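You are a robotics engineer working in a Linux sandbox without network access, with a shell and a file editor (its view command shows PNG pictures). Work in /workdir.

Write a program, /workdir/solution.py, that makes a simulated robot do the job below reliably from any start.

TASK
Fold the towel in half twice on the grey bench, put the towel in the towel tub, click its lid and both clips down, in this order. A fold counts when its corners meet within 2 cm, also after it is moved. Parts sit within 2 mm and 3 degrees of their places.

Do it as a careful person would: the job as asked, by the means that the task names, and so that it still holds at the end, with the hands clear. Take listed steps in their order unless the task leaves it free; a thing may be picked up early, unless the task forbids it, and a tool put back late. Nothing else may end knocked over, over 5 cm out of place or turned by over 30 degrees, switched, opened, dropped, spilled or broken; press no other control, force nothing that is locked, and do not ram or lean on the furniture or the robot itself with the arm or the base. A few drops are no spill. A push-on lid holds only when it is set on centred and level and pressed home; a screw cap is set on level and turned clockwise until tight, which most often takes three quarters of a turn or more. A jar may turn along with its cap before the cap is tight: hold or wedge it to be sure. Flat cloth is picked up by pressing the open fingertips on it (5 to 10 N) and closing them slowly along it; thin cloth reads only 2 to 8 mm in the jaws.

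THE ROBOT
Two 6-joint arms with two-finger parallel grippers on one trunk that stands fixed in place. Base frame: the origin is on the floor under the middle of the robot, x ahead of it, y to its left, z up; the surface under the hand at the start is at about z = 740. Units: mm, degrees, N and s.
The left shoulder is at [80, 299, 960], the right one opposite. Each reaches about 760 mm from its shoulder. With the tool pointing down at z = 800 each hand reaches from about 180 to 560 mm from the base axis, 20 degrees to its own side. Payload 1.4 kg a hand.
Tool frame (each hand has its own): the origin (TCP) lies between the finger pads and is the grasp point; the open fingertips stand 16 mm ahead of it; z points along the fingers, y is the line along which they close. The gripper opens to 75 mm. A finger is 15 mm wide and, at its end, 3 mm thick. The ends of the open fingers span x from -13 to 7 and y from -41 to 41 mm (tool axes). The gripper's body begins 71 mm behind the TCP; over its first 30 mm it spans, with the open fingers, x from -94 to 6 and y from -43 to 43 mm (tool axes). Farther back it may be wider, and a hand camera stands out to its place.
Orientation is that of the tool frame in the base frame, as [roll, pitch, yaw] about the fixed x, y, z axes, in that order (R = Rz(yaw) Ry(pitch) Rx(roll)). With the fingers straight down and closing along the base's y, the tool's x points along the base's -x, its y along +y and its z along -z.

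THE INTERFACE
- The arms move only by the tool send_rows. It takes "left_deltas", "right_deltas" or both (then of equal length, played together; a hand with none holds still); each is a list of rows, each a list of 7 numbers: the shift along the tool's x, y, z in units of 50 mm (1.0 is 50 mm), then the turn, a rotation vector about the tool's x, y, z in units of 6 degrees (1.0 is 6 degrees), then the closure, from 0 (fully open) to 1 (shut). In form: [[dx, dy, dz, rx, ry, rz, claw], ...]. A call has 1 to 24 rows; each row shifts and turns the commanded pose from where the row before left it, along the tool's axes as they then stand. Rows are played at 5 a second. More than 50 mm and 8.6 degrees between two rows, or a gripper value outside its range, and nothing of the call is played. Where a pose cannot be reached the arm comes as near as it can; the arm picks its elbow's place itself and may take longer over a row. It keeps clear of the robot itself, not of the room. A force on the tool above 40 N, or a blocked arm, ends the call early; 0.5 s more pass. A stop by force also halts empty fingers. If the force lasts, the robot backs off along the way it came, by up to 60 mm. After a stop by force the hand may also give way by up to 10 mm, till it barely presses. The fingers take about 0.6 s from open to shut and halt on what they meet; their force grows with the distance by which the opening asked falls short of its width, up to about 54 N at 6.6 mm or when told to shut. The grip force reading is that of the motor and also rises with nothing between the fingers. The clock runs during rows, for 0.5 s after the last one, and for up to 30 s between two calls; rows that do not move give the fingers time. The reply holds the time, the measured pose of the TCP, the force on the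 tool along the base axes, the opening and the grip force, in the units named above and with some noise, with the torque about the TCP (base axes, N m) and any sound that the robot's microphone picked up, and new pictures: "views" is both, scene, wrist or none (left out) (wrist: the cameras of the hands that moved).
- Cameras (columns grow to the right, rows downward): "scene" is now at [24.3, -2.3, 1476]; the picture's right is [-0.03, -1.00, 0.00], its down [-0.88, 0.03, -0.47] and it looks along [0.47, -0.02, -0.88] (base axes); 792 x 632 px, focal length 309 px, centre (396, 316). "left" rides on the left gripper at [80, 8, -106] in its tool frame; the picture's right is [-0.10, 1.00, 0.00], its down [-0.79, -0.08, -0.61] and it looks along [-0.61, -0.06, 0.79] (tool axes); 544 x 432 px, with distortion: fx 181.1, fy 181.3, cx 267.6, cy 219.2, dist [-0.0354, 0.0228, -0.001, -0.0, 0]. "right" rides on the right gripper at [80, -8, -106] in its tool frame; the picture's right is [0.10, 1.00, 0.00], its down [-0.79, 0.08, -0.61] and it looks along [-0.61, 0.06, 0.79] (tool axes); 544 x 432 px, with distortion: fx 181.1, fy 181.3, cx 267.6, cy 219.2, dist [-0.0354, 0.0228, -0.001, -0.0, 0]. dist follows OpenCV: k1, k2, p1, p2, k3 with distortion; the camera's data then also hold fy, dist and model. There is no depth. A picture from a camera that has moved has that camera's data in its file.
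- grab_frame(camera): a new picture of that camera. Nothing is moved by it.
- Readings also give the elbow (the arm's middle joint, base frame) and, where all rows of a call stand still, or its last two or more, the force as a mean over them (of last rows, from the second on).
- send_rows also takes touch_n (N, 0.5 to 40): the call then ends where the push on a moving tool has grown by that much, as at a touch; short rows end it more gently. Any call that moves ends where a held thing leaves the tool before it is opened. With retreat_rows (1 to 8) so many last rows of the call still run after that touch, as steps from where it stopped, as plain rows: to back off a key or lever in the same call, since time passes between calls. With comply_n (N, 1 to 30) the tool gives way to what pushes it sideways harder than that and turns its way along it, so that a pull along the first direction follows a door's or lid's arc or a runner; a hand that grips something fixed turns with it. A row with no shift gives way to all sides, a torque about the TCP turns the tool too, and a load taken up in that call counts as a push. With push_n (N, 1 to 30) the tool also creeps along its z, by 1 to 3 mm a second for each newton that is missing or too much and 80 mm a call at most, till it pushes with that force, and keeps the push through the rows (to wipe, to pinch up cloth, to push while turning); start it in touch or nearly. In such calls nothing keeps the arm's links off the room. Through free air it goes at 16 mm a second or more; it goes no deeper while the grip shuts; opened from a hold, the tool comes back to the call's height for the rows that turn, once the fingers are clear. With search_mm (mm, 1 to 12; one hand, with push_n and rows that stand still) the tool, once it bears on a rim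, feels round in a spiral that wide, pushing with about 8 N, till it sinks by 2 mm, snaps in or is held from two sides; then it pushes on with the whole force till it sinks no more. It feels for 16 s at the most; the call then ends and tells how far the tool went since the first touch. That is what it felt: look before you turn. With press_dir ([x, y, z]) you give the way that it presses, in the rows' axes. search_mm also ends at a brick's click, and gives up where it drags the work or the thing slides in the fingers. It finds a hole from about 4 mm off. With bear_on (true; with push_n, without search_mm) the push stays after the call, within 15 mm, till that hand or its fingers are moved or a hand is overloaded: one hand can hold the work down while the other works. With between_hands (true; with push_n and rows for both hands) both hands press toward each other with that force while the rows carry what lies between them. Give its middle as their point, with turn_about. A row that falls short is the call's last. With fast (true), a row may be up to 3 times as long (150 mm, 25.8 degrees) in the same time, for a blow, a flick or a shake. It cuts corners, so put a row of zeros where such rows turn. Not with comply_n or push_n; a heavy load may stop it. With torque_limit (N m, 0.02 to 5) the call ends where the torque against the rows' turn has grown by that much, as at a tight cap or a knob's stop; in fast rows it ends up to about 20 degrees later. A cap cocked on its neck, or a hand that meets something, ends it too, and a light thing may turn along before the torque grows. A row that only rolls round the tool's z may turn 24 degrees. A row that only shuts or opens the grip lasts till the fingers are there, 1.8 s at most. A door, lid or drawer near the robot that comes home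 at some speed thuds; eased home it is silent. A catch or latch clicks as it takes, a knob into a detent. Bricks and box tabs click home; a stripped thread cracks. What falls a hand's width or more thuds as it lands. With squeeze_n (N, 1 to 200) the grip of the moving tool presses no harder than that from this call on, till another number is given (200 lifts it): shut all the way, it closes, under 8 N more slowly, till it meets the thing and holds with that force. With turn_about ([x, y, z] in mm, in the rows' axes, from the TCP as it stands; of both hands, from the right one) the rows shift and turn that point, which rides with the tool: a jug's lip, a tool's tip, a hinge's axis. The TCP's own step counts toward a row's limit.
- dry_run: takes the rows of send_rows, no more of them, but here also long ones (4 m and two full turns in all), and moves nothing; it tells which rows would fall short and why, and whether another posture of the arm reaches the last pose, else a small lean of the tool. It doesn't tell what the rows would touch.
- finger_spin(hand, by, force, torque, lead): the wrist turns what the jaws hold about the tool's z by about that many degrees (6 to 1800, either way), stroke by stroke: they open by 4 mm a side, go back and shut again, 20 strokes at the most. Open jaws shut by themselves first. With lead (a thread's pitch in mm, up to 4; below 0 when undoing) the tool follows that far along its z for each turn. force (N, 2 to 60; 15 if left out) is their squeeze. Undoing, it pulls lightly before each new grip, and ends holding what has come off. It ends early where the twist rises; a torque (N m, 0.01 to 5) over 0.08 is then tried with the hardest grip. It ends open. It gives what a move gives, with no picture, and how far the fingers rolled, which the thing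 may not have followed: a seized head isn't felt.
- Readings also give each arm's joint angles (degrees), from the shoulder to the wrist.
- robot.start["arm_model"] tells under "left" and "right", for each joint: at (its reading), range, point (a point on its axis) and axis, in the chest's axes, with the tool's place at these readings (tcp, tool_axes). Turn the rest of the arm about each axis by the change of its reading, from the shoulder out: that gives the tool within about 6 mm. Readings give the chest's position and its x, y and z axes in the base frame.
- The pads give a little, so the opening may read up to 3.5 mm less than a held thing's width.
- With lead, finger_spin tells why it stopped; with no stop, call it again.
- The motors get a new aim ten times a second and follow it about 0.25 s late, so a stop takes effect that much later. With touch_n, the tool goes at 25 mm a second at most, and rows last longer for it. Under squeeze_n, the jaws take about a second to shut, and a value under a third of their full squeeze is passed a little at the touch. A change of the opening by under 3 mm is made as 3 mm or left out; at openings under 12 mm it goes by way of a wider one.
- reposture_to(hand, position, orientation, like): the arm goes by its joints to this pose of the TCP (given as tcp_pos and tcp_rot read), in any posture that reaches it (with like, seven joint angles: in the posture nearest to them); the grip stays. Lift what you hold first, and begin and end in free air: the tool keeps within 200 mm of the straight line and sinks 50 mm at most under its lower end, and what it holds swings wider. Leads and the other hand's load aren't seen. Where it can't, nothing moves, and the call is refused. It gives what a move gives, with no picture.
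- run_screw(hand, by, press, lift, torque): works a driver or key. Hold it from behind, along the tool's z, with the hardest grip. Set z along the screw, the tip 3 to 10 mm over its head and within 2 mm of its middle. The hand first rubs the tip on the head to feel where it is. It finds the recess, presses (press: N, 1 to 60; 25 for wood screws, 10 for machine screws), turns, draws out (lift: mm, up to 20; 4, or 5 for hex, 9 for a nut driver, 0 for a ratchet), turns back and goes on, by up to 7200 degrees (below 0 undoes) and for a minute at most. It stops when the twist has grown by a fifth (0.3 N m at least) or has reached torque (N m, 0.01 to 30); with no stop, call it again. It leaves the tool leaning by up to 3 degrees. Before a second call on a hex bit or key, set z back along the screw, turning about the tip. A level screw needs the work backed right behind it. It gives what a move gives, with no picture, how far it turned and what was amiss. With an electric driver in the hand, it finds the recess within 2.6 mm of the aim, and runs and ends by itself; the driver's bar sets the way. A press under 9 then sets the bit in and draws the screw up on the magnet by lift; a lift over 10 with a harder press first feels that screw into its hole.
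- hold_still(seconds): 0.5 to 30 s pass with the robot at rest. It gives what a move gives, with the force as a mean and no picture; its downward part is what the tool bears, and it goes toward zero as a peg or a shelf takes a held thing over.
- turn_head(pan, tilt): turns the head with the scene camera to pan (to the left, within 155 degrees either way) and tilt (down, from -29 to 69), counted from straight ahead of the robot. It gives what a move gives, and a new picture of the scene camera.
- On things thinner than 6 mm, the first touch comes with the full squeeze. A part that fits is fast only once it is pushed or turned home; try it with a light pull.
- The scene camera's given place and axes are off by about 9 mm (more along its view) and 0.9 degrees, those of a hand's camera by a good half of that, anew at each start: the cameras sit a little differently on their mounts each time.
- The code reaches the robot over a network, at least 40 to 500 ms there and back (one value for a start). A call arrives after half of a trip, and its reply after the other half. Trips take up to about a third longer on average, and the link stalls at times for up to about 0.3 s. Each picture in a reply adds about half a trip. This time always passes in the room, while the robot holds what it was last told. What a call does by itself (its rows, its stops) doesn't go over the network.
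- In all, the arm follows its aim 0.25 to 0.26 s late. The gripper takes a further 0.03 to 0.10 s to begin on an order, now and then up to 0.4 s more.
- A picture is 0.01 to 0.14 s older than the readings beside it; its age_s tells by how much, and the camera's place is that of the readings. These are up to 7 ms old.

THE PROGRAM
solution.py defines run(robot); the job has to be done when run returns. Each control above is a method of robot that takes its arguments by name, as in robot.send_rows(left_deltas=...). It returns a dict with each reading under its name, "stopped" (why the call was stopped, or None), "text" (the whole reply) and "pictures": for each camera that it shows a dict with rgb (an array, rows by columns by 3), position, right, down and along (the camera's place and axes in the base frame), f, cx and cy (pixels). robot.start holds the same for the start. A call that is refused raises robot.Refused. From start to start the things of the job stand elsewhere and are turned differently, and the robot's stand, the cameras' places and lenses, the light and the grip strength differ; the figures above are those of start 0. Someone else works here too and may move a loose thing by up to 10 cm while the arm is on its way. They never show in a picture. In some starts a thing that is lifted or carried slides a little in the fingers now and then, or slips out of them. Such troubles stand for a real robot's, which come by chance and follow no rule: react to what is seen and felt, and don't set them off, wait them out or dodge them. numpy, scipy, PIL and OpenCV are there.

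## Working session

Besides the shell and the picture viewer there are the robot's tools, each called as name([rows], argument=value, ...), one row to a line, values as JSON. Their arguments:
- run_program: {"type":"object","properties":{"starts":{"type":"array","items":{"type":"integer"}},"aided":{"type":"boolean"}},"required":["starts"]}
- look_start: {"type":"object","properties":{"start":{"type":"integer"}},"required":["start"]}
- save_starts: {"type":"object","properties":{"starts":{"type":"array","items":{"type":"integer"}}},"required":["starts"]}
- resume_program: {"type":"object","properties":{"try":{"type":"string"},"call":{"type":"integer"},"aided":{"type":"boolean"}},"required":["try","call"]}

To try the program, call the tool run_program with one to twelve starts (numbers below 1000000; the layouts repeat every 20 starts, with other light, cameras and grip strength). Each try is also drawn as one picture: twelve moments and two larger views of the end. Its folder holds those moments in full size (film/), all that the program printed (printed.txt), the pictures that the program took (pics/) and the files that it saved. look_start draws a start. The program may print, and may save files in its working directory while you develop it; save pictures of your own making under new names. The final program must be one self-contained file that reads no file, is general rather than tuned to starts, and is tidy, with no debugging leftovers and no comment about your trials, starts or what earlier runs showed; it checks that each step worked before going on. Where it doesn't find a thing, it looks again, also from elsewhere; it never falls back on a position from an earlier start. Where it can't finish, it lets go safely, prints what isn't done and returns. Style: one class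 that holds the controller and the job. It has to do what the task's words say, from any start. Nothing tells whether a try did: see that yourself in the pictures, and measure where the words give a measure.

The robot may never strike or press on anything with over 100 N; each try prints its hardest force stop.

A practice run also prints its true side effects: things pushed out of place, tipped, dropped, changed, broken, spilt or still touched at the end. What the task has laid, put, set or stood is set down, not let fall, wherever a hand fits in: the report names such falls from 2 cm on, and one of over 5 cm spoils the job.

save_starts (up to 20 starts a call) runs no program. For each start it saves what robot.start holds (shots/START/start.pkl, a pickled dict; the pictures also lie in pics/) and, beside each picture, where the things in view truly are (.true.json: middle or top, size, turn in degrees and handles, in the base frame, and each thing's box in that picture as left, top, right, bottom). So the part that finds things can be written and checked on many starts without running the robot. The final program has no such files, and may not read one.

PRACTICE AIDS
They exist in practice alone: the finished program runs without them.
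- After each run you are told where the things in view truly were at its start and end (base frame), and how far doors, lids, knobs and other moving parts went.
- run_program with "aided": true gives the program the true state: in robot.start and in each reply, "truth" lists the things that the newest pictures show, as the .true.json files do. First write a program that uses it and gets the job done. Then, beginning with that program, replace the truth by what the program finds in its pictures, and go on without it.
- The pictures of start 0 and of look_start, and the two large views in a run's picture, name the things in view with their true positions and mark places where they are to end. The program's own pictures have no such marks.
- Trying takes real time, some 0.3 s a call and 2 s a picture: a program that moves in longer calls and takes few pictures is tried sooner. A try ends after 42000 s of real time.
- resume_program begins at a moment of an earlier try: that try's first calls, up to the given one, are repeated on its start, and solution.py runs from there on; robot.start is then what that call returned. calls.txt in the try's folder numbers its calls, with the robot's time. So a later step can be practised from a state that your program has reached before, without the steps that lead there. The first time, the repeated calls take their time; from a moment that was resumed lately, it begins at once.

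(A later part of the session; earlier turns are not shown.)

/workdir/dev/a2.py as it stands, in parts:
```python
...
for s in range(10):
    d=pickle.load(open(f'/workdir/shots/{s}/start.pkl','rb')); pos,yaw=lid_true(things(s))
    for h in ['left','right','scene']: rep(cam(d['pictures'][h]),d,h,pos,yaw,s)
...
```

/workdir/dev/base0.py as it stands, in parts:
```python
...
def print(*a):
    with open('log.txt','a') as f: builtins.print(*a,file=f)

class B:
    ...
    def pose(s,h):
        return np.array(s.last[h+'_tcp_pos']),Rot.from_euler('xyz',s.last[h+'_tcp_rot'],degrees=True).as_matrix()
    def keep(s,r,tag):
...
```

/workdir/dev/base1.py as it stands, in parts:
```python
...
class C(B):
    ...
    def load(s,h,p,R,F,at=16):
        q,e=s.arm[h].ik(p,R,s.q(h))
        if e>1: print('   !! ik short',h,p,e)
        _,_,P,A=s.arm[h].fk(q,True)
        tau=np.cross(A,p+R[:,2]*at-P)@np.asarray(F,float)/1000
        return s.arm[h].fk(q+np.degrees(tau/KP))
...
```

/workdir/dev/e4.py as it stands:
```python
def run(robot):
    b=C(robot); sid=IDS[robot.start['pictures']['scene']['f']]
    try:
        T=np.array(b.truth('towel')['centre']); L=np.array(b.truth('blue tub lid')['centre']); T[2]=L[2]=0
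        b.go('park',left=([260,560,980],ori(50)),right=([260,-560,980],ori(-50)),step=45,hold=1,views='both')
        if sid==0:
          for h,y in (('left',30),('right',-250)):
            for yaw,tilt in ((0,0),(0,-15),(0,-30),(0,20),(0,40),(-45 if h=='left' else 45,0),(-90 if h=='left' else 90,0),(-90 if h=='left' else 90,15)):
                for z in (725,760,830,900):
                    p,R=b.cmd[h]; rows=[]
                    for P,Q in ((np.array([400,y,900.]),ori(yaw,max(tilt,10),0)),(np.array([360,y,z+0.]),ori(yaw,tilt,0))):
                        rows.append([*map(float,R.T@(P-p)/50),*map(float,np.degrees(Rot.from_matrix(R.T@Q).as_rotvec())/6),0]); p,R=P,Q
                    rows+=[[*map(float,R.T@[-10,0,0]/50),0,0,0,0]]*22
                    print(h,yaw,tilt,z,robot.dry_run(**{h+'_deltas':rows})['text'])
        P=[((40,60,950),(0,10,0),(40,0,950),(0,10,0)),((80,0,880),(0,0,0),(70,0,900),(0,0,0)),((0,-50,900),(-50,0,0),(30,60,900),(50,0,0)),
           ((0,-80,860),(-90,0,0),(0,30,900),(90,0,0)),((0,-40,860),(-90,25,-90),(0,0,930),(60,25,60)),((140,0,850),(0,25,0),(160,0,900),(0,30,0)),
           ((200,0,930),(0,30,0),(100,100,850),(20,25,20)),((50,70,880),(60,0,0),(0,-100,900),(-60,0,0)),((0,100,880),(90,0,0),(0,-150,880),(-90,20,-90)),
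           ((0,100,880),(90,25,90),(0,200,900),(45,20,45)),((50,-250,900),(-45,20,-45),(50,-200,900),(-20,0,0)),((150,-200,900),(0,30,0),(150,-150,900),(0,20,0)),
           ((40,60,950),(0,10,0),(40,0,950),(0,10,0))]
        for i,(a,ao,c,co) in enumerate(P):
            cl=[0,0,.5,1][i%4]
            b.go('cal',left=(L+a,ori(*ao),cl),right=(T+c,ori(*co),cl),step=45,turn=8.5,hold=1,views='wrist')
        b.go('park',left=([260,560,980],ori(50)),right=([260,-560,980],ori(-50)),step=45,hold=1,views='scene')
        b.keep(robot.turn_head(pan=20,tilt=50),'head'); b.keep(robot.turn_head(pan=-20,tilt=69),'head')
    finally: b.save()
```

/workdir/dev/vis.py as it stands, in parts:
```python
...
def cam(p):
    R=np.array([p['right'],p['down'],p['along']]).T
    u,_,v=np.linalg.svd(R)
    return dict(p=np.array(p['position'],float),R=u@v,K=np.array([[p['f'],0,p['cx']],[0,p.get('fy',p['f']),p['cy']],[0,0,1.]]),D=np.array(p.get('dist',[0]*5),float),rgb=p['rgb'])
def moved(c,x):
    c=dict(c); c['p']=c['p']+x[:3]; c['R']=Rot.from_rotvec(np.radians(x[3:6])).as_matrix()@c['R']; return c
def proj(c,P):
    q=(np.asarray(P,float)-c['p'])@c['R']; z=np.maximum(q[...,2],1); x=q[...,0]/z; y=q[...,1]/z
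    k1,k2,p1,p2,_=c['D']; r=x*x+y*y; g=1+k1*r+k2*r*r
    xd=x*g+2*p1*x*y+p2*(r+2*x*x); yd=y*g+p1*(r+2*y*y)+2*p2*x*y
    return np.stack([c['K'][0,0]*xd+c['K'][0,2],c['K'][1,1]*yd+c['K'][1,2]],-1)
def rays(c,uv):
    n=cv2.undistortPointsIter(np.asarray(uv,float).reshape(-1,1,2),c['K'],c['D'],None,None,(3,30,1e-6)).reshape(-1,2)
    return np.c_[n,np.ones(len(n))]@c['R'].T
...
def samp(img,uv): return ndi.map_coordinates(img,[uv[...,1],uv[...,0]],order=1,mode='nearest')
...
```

View /workdir/pics/z.png

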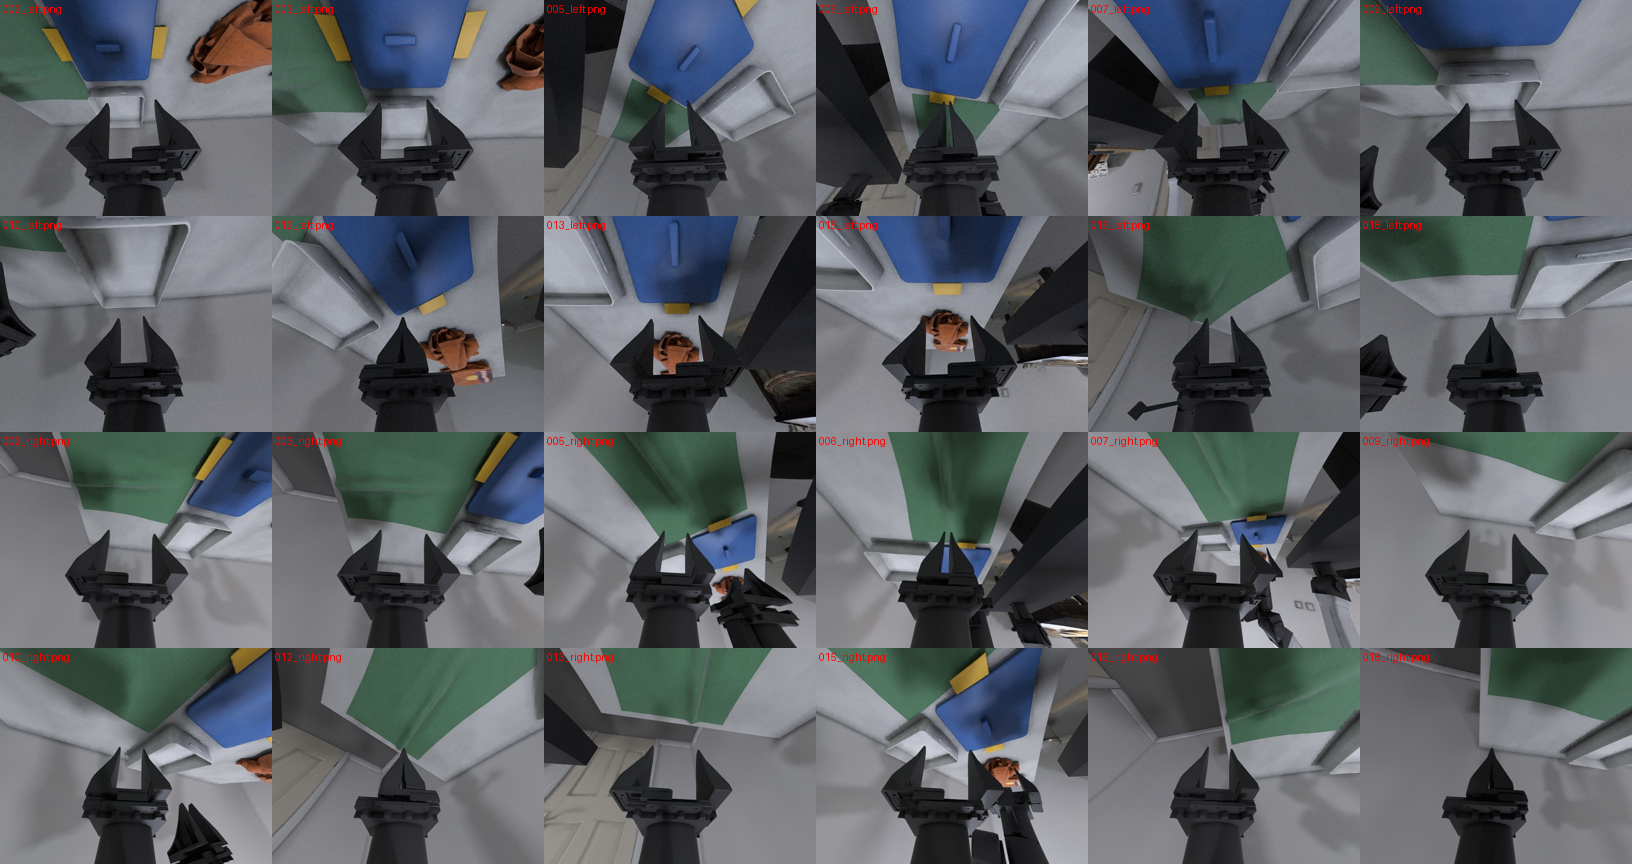

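```bash
cd /workdir/dev; cat > a3.py <<'E'
from vis import *
L=pickle.load(open('/workdir/runs/006_start0/log.pkl','rb'))
W=[]
for op in (75,37.5,0):
    ims=[r['pictures']['left']['rgb'] for t,_,r in L if 'left' in r['pictures'] and abs(r['left_opening']-op)<1.5]
    m=np.median(ims,0); m=(255*(m/255)**.6).astype(np.uint8)[190:400,120:440]
    m=cv2.resize(m,None,fx=2.5,fy=2.5,interpolation=cv2.INTER_CUBIC)
    for u in range(120,440,20): cv2.putText(m,str(u),(int((u-120)*2.5),10),0,.35,(255,0,0)); 
    for v in range(200,400,20):
        cv2.putText(m,str(v),(0,int((v-190)*2.5)),0,.35,(255,0,0))
        for u in range(120,440,20): cv2.circle(m,(int((u-120)*2.5+1),int((v-190)*2.5+1)),1,(255,0,0),-1)
    W.append(m)
im=cv2.imread('/workdir/runs/005_start12/pics/007_right.png')[...,::-1][70:280,224:544]
W.append(cv2.resize((255*(im/255)**.5).astype(np.uint8),None,fx=2.5,fy=2.5,interpolation=cv2.INTER_CUBIC))
cv2.imwrite('../pics/z.png',np.vstack([np.hstack(W[:2]),np.hstack(W[2:])])[...,::-1])
r=L[0][2]
for h in ('left','right'):
  A=[]
  for t,_,r in L:
    if h in r['pictures']:
        c=cam(r['pictures'][h]); R=Rot.from_euler('xyz',r[h+'_tcp_rot'],degrees=True).as_matrix(); A.append(np.r_[R.T@(c['p']-r[h+'_tcp_pos']),Rot.from_matrix(R.T@c['R']).as_rotvec(degrees=True)])
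  print(np.mean(A,0).round(2).tolist(),np.std(A,0).round(2).tolist())
E
python3 a3.py
```

```text
[79.46, 7.81, -105.56, -28.38, -31.41, 91.78] [0.28, 0.24, 0.14, 0.06, 0.06, 0.05]
[79.78, -8.06, -106.84, -30.5, -27.76, 81.11] [0.28, 0.28, 0.21, 0.04, 0.07, 0.02]
```

View /workdir/pics/z.png

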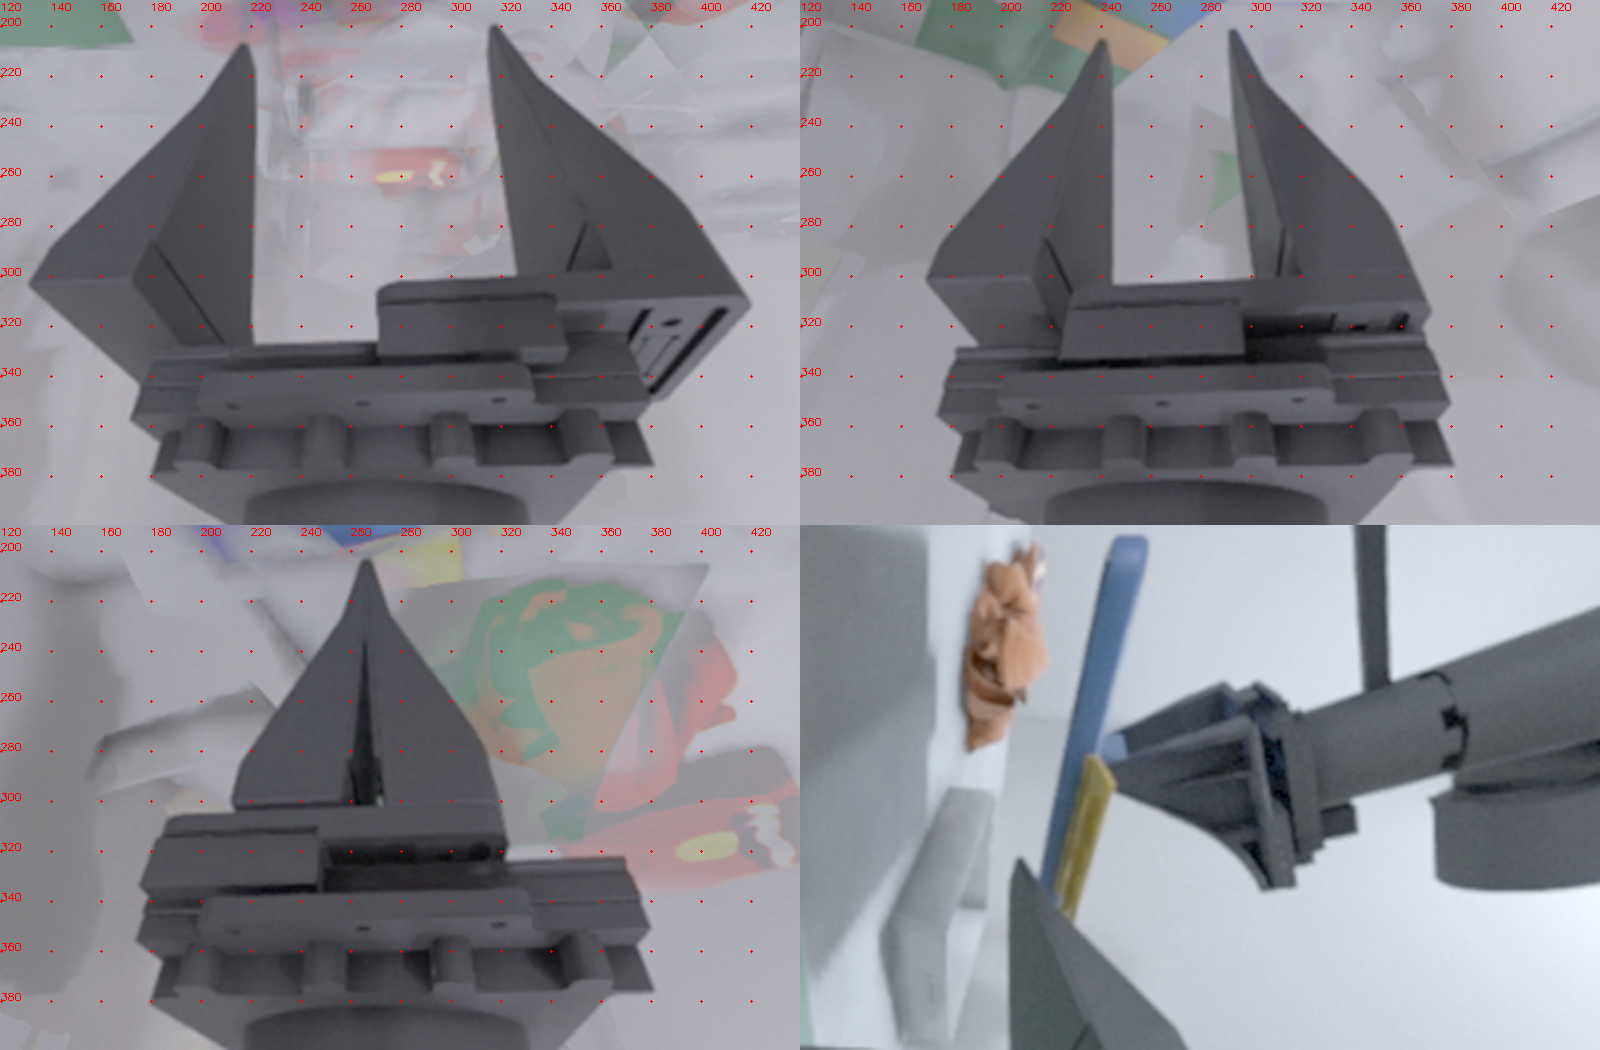

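save_starts(starts=[20,21,22,23,24,25,26,27,28,29,30,31,32,33,34,35,36,37,38,39])

```text
shots/20: start.pkl, pics/000_scene.true.json, pics/000_right.true.json, pics/000_left.true.json
shots/21: start.pkl, pics/000_scene.true.json, pics/000_right.true.json, pics/000_left.true.json
shots/22: start.pkl, pics/000_scene.true.json, pics/000_right.true.json, pics/000_left.true.json
shots/23: start.pkl, pics/000_scene.true.json, pics/000_right.true.json, pics/000_left.true.json
shots/24: start.pkl, pics/000_scene.true.json, pics/000_right.true.json, pics/000_left.true.json
shots/25: start.pkl, pics/000_scene.true.json, pics/000_right.true.json, pics/000_left.true.json
shots/26: start.pkl, pics/000_scene.true.json, pics/000_right.true.json, pics/000_left.true.json
shots/27: start.pkl, pics/000_scene.true.json, pics/000_right.true.json, pics/000_left.true.json
shots/28: start.pkl, pics/000_scene.true.json, pics/000_right.true.json, pics/000_left.true.json
shots/29: start.pkl, pics/000_scene.true.json, pics/000_right.true.json, pics/000_left.true.json
shots/30: start.pkl, pics/000_scene.true.json, pics/000_right.true.json, pics/000_left.true.json
shots/31: start.pkl, pics/000_scene.true.json, pics/000_right.true.json, pics/000_left.true.json
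shots/32: start.pkl, pics/000_scene.true.json, pics/000_right.true.json, pics/000_left.true.json
shots/33: start.pkl, pics/000_scene.true.json, pics/000_right.true.json, pics/000_left.true.json
shots/34: start.pkl, pics/000_scene.true.json, pics/000_right.true.json, pics/000_left.true.json
shots/35: start.pkl, pics/000_scene.true.json, pics/000_right.true.json, pics/000_left.true.json
shots/36: start.pkl, pics/000_scene.true.json, pics/000_right.true.json, pics/000_left.true.json
shots/37: start.pkl, pics/000_scene.true.json, pics/000_right.true.json, pics/000_left.true.json
shots/38: start.pkl, pics/000_scene.true.json, pics/000_right.true.json, pics/000_left.true.json
shots/39: start.pkl, pics/000_scene.true.json, pics/000_right.true.json, pics/000_left.true.json
```

```bash
cd /workdir/dev; cat > a4.py <<'E'
from vis import *
import glob
from scipy.sparse import lil_matrix
def toolcam(r,h):
    c=cam(r['pictures'][h]); R=Rot.from_euler('xyz',r[h+'_tcp_rot'],degrees=True).as_matrix()
    c['p']=R.T@(c['p']-r[h+'_tcp_pos']); c['R']=R.T@c['R']; c['op']=r[h+'_opening']; c['h']=h; return c
S=[pickle.load(open(f'/workdir/shots/{s}/start.pkl','rb')) for s in range(40)]
G=[[toolcam(r,h)] for r in S for h in ('left','right')]
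for k in (0,1):
    A=np.array([np.r_[g[0]['p'],Rot.from_matrix(g[0]['R']).as_rotvec(degrees=True),g[0]['K'][0,0],g[0]['K'][0,2]] for g in G[k::2]]); print(A.mean(0).round(2).tolist(),A.std(0).round(2).tolist())
    for g in G[k::2]: g[0]['p0']=g[0]['p'].copy(); g[0]['p']=A.mean(0)[:3]
for s in (0,5,7,9):
    for t,_,r in pickle.load(open(f'/workdir/runs/006_start{s}/log.pkl','rb')):
        for k,h in enumerate(('left','right')):
            if h in r['pictures'] and 20<r[h+'_opening']<60:
                c=toolcam(r,h); c['p']=G[2*s+k][0]['p']; c['R']=G[2*s+k][0]['R']; G[2*s+k].append(c)
seg=[(-1,205,225,128,143,285,88),(-1,221,215,141,220.5,322,158),(-1,134,306,85,172,337,118),(-1,215,209,140,209,219,132),
     (1,337,224,126,391,267,90),(1,315.5,206,141,325.5,296,152),(1,396,274,88,418,308,80),(1,417,314,82,388,346,112),(1,321,203,140,332,218,130),
     (1,322,300.3,84,276,302.6,84),(1,270.5,307,83,271,324,78),(0,226,327.3,158,266,326.3,158),(0,183,383,82,198,394,100),(0,371,341,88,378,352,84)]
c0=G[0][0]
def pt(u,v,d): r=rays(c0,[[u,v]])[0]; return c0['p']+r*d
side=np.array([s[0] for s in seg]); M0=np.array([[pt(*s[1:4]),pt(*s[4:7])] for s in seg])
T=np.linspace(0,1,7)
def pts(M,op):
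    P=M[:,:1]+(M[:,1:]-M[:,:1])*T[None,:,None]; P=P.copy(); P[...,1]+=(side*(op-75)/2)[:,None]; return P
def normals(uv):
    t=uv[:,-1]-uv[:,0]; n=np.c_[t[:,1],-t[:,0]]; return np.repeat((n/np.linalg.norm(n,axis=1)[:,None])[:,None],len(T),1)
def mv(c,x):
    return moved(c,x)
def edges(c,uv,n,reach):
    f=np.sqrt(c['rgb'].astype(np.float32)*255); t=np.arange(-reach-2,reach+2.01,.5); S=uv[...,None,:]+n[...,None,:]*t[:,None]
    col=np.stack([samp(f[...,i],S) for i in range(3)],-1)
    g=np.linalg.norm(ndi.gaussian_filter1d(col,1.6,axis=-2,order=1),axis=-1); 
    j=g[...,4:-4].argmax(-1)+4; a,b,cc=[np.take_along_axis(g,(j+k)[...,None],-1)[...,0] for k in (-1,0,1)]
    off=t[j]+np.clip(.25*(a-cc)/(a-2*b+cc-1e-9),-.5,.5)
    return uv+n*off[...,None],(b>3)&(b>=a)&(b>=cc)
def coarse(c,M):
    f=cv2.GaussianBlur(np.sqrt(c['rgb'].astype(np.float32)*255),(0,0),1.5); gy,gx=np.gradient(f,axis=(0,1))
    P=pts(M,c['op']); n=normals(proj(c,P)).reshape(-1,2); g=np.arange(-10,10.1,1.); D=np.stack(np.meshgrid(g,g,g),-1).reshape(-1,3)
    uv=np.rint(proj(c,P.reshape(1,-1,3)-D[:,None])).astype(int); u=uv[...,0].clip(0,543); v=uv[...,1].clip(0,431)
    sc=np.minimum(np.linalg.norm(gx[v,u]*n[:,:1]+gy[v,u]*n[:,1:],axis=-1),15).sum(1)
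    return np.r_[D[sc.argmax()],0,0,0]
pri=np.array([3,3,3,.35,.35,.35])
X=np.array([coarse(g[0],M0) for g in G]); M=M0.copy()
def res1(g,E,x,M): return np.concatenate([(((proj(mv(c,x),pts(M,c['op']))-e)*n).sum(-1)*ok).ravel()/.2 for c,(e,ok,n) in zip(g,E)])
for it,reach in enumerate((4,3,2,2,1.5,1.5,1.5)):
    Hs=np.zeros((M.size+6*len(G),)*2); gs=np.zeros(len(Hs)); med=[]
    for i,g in enumerate(G):
        E=[]
        for c in g:
            uv=proj(mv(c,X[i]),pts(M,c['op'])); n=normals(uv); E.append((*edges(c,uv,n,reach),n))
        X[i]=least_squares(lambda x:np.r_[res1(g,E,x,M),(x-X.mean(0))/pri],X[i],loss='soft_l1').x
        r=res1(g,E,X[i],M); w=1/(1+(r/(reach))**2); med.append(np.median(abs(r))*.2)
        Jm=np.array([(res1(g,E,X[i],M+1e-3*np.eye(M.size)[k].reshape(M.shape))-r)/1e-3 for k in range(M.size)]+[(res1(g,E,X[i]+1e-3*np.eye(6)[k],M)-r)/1e-3 for k in range(6)]).T
        idx=np.r_[np.arange(M.size),M.size+6*i+np.arange(6)]
        Hs[np.ix_(idx,idx)]+=Jm.T@(Jm*w[:,None])/7; gs[idx]+=Jm.T@(w*r)/7
    P=np.r_[np.full(M.size,1/25.),np.tile(1/pri**2,len(G))]; d=-np.linalg.solve(Hs+np.diag(P),gs+P*np.r_[(M-M0).ravel(),X.ravel()])
    M=M+d[:M.size].reshape(M.shape); X=X+d[M.size:].reshape(X.shape)
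    print(it,np.round(np.percentile(med,[50,90,100]),3).tolist(),X.mean(0).round(2).tolist(),X.std(0).round(2).tolist())
print(np.c_[side,M.reshape(-1,6)]); print(X[[0,1,10,11,14,15,18,19]].round(2).tolist())
print(np.corrcoef(np.array([g[0]['p0']-g[0]['p'] for g in G]).T,X[:,:3].T)[:3,3:])
pickle.dump((side,M,X),open('grip.pkl','wb'))
E
time python3 a4.py
```

```text
[79.53, 7.81, -105.61, -28.45, -31.37, 91.76, 181.1, 267.6] [0.29, 0.27, 0.17, 0.07, 0.07, 0.05, 0.0, 0.0]
[79.56, -7.79, -106.62, -30.57, -27.72, 81.1, 181.1, 267.6] [0.67, 0.44, 0.65, 0.07, 0.05, 0.07, 0.0, 0.0]
0 [0.362, 0.509, 0.706] [-0.34, -0.15, 0.27, -0.02, 0.0, 0.01] [4.15, 3.14, 4.54, 0.31, 0.43, 0.4]
1 [0.197, 0.278, 0.508] [-0.39, -0.11, 0.23, -0.03, -0.0, 0.02] [4.16, 3.13, 4.57, 0.35, 0.49, 0.43]
2 [0.078, 0.132, 0.218] [-0.38, -0.1, 0.11, -0.01, -0.0, 0.01] [4.15, 3.17, 4.54, 0.32, 0.44, 0.41]
3 [0.096, 0.177, 0.225] [-0.45, -0.11, 0.08, -0.01, -0.0, 0.0] [4.18, 3.09, 4.45, 0.3, 0.41, 0.32]
4 [0.083, 0.177, 0.233] [-0.47, -0.1, 0.07, -0.01, -0.0, 0.0] [4.15, 3.01, 4.47, 0.31, 0.39, 0.31]
5 [0.073, 0.136, 0.184] [-0.47, -0.09, 0.05, -0.01, -0.01, 0.0] [4.13, 2.86, 4.47, 0.31, 0.38, 0.31]
6 [0.077, 0.141, 0.209] [-0.5, -0.11, 0.05, -0.01, -0.01, 0.0] [4.1, 2.89, 4.48, 0.31, 0.38, 0.31]
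[[ -1.    5.8 -44.2  -9.8   6.9 -62.6 -57.7]
 [ -1.   -7.3 -37.6  13.5 -68.  -41.2 -50.4]
 [ -1.    2.1 -61.8 -61.5 -48.6 -61.8 -61.4]
 [ -1.    5.3 -41.5   9.6   5.4 -43.4  -1.4]
 [  1.    5.1  44.6  -9.3   5.4  60.  -47.5]
 [  1.   -6.   37.   13.2 -54.7  39.8 -38.4]
 [  1.    3.1  62.5 -53.2   2.7  62.7 -68.1]
 [  1.  -10.5  69.7 -61.9 -59.8  69.8 -61.8]
 [  1.    5.5  40.7  11.9   5.4  43.5  -3. ]
 [  1.    6.2  24.2 -63.3   7.    4.6 -63.8]
 [  1.    3.3   2.3 -68.2  -0.1   2.1 -74.7]
 [  0.  -84.3 -45.1 -36.  -91.1 -10.5 -32.8]
 [  0.  -25.5 -36.9 -85.  -53.5 -37.1 -84.8]
 [  0.  -23.4  53.5 -72.1 -21.8  52.8 -74.1]]
[[1.26, 1.51, 3.35, 0.39, 0.09, -0.19], [-4.45, -0.23, 2.67, 0.44, -0.34, -0.22], [4.77, 0.13, -5.53, -0.09, 0.12, -0.24], [8.77, -6.01, -7.09, 0.31, -0.73, 0.16], [1.8, 4.05, -1.85, 0.01, 0.38, -0.37], [3.4, 0.99, -9.47, -0.55, 1.27, -0.79], [-1.2, -3.09, 7.86, 0.22, -0.04, 0.24], [3.61, 4.94, 4.06, 0.03, -0.16, 0.72]]
[[-0.3  0.   0.2]
 [-0.   0.   0.2]
 [-0.   0.1 -0.2]]
real	0m29.353s
user	0m38.489s
sys	0m2.698s
```

```bash
cd /workdir; ls; ls dev runs 2>/dev/null; wc -l dev/*.py; cat dev/mk.sh; cat dev/base0.py dev/base1.py
```

```text
__pycache__
dev
pics
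runs
shots
solution.py
start0
tab.py
dev:
a1.py
a2.py
a3.py
a4.py
arm0.py
base0.py
base1.py
e1.py
e2.py
e3.py
e4.py
grip.pkl
kin.py
mk.sh
mont.py
vis.py

runs:
002_start1
003_start0
004_start0
004_start1
004_start4
005_start0
005_start1
005_start10
005_start12
005_start16
005_start4
005_start6
005_start7
006_start0
006_start5
006_start7
006_start9
   24 dev/a1.py
   23 dev/a2.py
   22 dev/a3.py
   62 dev/a4.py
    1 dev/arm0.py
   87 dev/base0.py
   61 dev/base1.py
   37 dev/e1.py
   28 dev/e2.py
   62 dev/e3.py
   25 dev/e4.py
   49 dev/kin.py
   13 dev/mont.py
   75 dev/vis.py
  569 total
cd /workdir/dev; cat vis.py arm0.py base0.py base1.py $@ > ../solution.py; python3 -m py_compile ../solution.py; date
import numpy as np, pickle, time, cv2
from scipy.spatial.transform import Rotation as Rot
np.set_printoptions(precision=1,suppress=True,linewidth=200)
DOWN=np.diag([-1.,1,-1])
def rod(a,t):
    a=np.asarray(a,float)
    return Rot.from_rotvec(a/np.linalg.norm(a)*np.radians(t)).as_matrix()
def ori(yaw=0,tilt=0,az=0):
    a=np.radians(az)
    return rod([np.sin(a),-np.cos(a),0],tilt)@rod([0,0,1],yaw)@DOWN
H=('left','right')
import builtins
def print(*a):
    with open('log.txt','a') as f: builtins.print(*a,file=f)

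class B:
    def __init__(s,robot):
        s.r=robot; s.last=robot.start; s.log=[]; s.loose=set()
        s.cmd={h:s.pose(h) for h in H}
        s.claw={h:(0. if s.last[h+'_opening']>70 else 1.) for h in H}
        s.keep(robot.start,'start')
    def pose(s,h):
        return np.array(s.last[h+'_tcp_pos']),Rot.from_euler('xyz',s.last[h+'_tcp_rot'],degrees=True).as_matrix()
    def keep(s,r,tag):
        s.last=r
        s.log.append((tag,{h:(s.cmd[h][0].copy(),s.cmd[h][1].copy()) for h in H},r))
    def save(s):
        pickle.dump(s.log,open('log.pkl','wb'))
    def truth(s,name,top=False):
        for _,_,r in s.log[::-1]:
            t=r.get('truth')
            if not t: continue
            if isinstance(t,dict): t=t.get('things',t)
            for x in t:
                if x['name']==name and ('top' in x)==top: return x
    def show(s,h,tag):
        p,R=s.pose(h); c,C=s.cmd[h]; r=s.last
        print(f"{r['t']:.1f} {tag} {h[0]} p",p,'err',p-c,np.degrees(Rot.from_matrix(R@C.T).as_rotvec()),'F',r[h+'_wrist_force'],'op',r[h+'_opening'],r[h+'_grip_force'])
    def go(s,tag='',step=30,turn=7,hold=0,free=False,**k):
        paths={h:k.pop(h) for h in H if h in k}
        paths={h:(v if isinstance(v,list) else [v]) for h,v in paths.items()}
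        n=max(len(v) for v in paths.values())
        rows={h:[] for h in paths}; poses={h:[] for h in paths}
        cur={h:(*s.cmd[h],s.claw[h]) for h in paths}
        for i in range(n):
            tg={}
            m=1
            for h,v in paths.items():
                w=list(v[min(i,len(v)-1)])+[None]*3
                tg[h]=[cur[h][j] if w[j] is None else np.array(w[j],float) for j in range(3)]
                m=max(m,int(np.ceil(np.linalg.norm(tg[h][0]-cur[h][0])/step-1e-6)),int(np.ceil(np.degrees(Rot.from_matrix(cur[h][1].T@tg[h][1]).magnitude())/turn-1e-6)))
            for h in paths:
                p,R,c=cur[h]; dp=(tg[h][0]-p)/m; rv=Rot.from_matrix(R.T@tg[h][1]).as_rotvec()/m
                for j in range(m):
                    cc=float(c+(tg[h][2]-c)*(j+1)/m)
                    rows[h].append([*map(float,R.T@dp/50),*map(float,np.degrees(rv)/6),min(1,max(0,cc))])
                    p=p+dp; R=R@Rot.from_rotvec(rv).as_matrix(); poses[h].append((p,R,cc))
                cur[h]=(p,R,float(tg[h][2]))
        for h in paths:
            for j in range(hold):
                rows[h].append([0]*6+[cur[h][2]]); poses[h].append(cur[h])
        N=len(rows[h]); views=k.pop('views',None)
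        for a in range(0,N,24):
            kk=dict(k)
            if views and a+24>=N: kk['views']=views
            r=s.r.send_rows(**{h+'_deltas':rows[h][a:a+24] for h in paths},**kk)
            for h in paths:
                q=poses[h][min(a+24,N)-1]; s.cmd[h]=q[:2]; s.claw[h]=q[2]
            s.keep(r,tag)
            for h in paths: s.show(h,tag)
            extra=[l for l in r['text'].split('\n') if not l.startswith(('left_','right_','chest','t:','head')) and 'joints allow' not in l]
            if extra: print('   >>',extra)
            if r['stopped'] or 'out of reach' in r['text']:
                for h in paths: s.cmd[h]=s.pose(h); s.loose.add(h)
                break
            for h in paths:
                if 'push_n' in k or 'comply_n' in k: s.cmd[h]=(s.pose(h)[0],s.cmd[h][1]); s.loose.add(h)
                elif h in s.loose and free: s.cmd[h]=(s.pose(h)[0],s.cmd[h][1]); s.loose.discard(h)
        return r
    def grab(s,cam,tag=''):
        r=s.r.grab_frame(camera=cam)
        s.log.append((tag,dict(s.cmd),r)); return r

IDS={308.7:0,300.4:1,336.1:2,397.2:3,374.3:4,409.0:5,330.5:6,323.9:7,393.3:8,394.7:9,325.4:10,380.7:12,406.9:13,343.1:14,392.1:16,367.0:17,355.5:18,320.7:19}
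Z=np.array([0,0,1.])
def unit(v): return np.asarray(v,float)/np.linalg.norm(v)
def tip(p,R): return np.asarray(p,float)-R@[0,0,16]
J=[0,1,3,4,5,6]; KP=np.array([80,80,80,10,10,10.])
def rod_(a,t):
    K=np.array([[0,-a[2],a[1]],[a[2],0,-a[0]],[-a[1],a[0],0]])
    return np.eye(3)+np.sin(t)*K+(1-np.cos(t))*K@K
class Arm:
    def __init__(s,m):
        s.at=np.array(m['at'])[J]; s.rng=np.array(m['range'])[J]
        s.pt=np.array(m['point'])[J]+[0,0,960]; s.ax=np.array(m['axis'])[J]; s.ax/=np.linalg.norm(s.ax,axis=1)[:,None]
        s.tcp=np.array(m['tcp'])+[0,0,960]; s.R=Rot.from_matrix(np.array(m['tool_axes']).T).as_matrix()
    def fk(s,q,full=False):
        R=np.eye(3);t=np.zeros(3);P=[];A=[]
        for i in range(6):
            P.append(R@s.pt[i]+t);A.append(R@s.ax[i])
            r=rod_(s.ax[i],np.radians(q[i]-s.at[i]))
            t=t+R@(s.pt[i]-r@s.pt[i]);R=R@r
        if full: return R@s.tcp+t,R@s.R,np.array(P),np.array(A)
        return R@s.tcp+t,R@s.R
    def ik(s,p,R,q=None):
        q=s.at.copy() if q is None else np.array(q,float)
        for it in range(60):
            p0,R0,P,A=s.fk(q,True)
            e=np.r_[p-p0,200*Rot.from_matrix(R@R0.T).as_rotvec()]
            if np.linalg.norm(e)<.05: break
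            Jm=np.vstack([np.cross(A,p0-P).T,200*A.T])
            dq=np.degrees(np.linalg.solve(Jm.T@Jm+25*np.eye(6),Jm.T@e))
            dq*=min(1,20/np.abs(dq).max())
            q=np.clip(q+dq,s.rng[:,0],s.rng[:,1])
        return q,np.linalg.norm(e)
class C(B):
    def __init__(s,robot):
        super().__init__(robot); s.t0=time.time()
        m=robot.start.get('arm_model',ARM0)
        s.arm={h:Arm(m[h]) for h in H}
    def q(s,h): return np.array(s.last[h+'_joint angles'])[J]
    def load(s,h,p,R,F,at=16):
        q,e=s.arm[h].ik(p,R,s.q(h))
        if e>1: print('   !! ik short',h,p,e)
        _,_,P,A=s.arm[h].fk(q,True)
        tau=np.cross(A,p+R[:,2]*at-P)@np.asarray(F,float)/1000
        return s.arm[h].fk(q+np.degrees(tau/KP))
    def felt(s,h,at=16):
        q=s.q(h); qc,_=s.arm[h].ik(*s.cmd[h],q); p,R,P,A=s.arm[h].fk(q,True)
        tau=np.radians(qc-q)*KP; M=np.cross(A,p+R[:,2]*at-P)/1000; w=1/np.array([.4,.7,.8,.1,.05,.05])
        F=np.linalg.lstsq(M*w[:,None],tau*w,rcond=None)[0]
        print('      felt',h,F,'dq',qc-q,'resid',np.round(tau-M@F,2).tolist())
        return F
    def tw(s,tag):
        t=s.truth('towel'); print('   TOWEL',tag,t['own_corners'],t['centre'],t['top_z'],t['lies_open'],'real',round(time.time()-s.t0))
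    def lid(s,tag=None):
        l=s.truth('blue tub lid'); a=s.truth('left tub clip'); c=s.truth('right tub clip'); t=s.truth('towel tub')
        if tag: print('   LID',tag,l['centre'],l['yaw'],l['tilt'],l['foot_top_z'],'clips',a['pivot'],a['now'],c['pivot'],c['now'],'TUB',t['centre'],t['yaw'],t['tilt'],'real',round(time.time()-s.t0))
        return l,t
    def pinch(s,g,R,op,force=7,views='both'):
        hs=list(g); cl=1-op/75
        s.go('above',**{h:(tip(g[h]+[0,0,50],R[h]),R[h],cl) for h in hs},step=40)
        s.go('low',**{h:(tip(g[h]+[0,0,10],R[h]),R[h],cl) for h in hs},step=15)
        L={h:s.load(h,tip(g[h],R[h]),R[h],[0,0,-force]) for h in hs}
        s.go('press',**{h:[(tip(g[h],R[h]),R[h]),L[h]] for h in hs},step=8,views='wrist')
        for h in hs: s.felt(h)
        n=int(np.ceil(op/6.5))
        s.go('pinch',**{h:[(L[h][0]+Z*.3*(i%2),None,x) for i,x in enumerate(np.linspace(cl,1,n+1))][1:] for h in hs},hold=1,views=views); s.tw('pinch')
```

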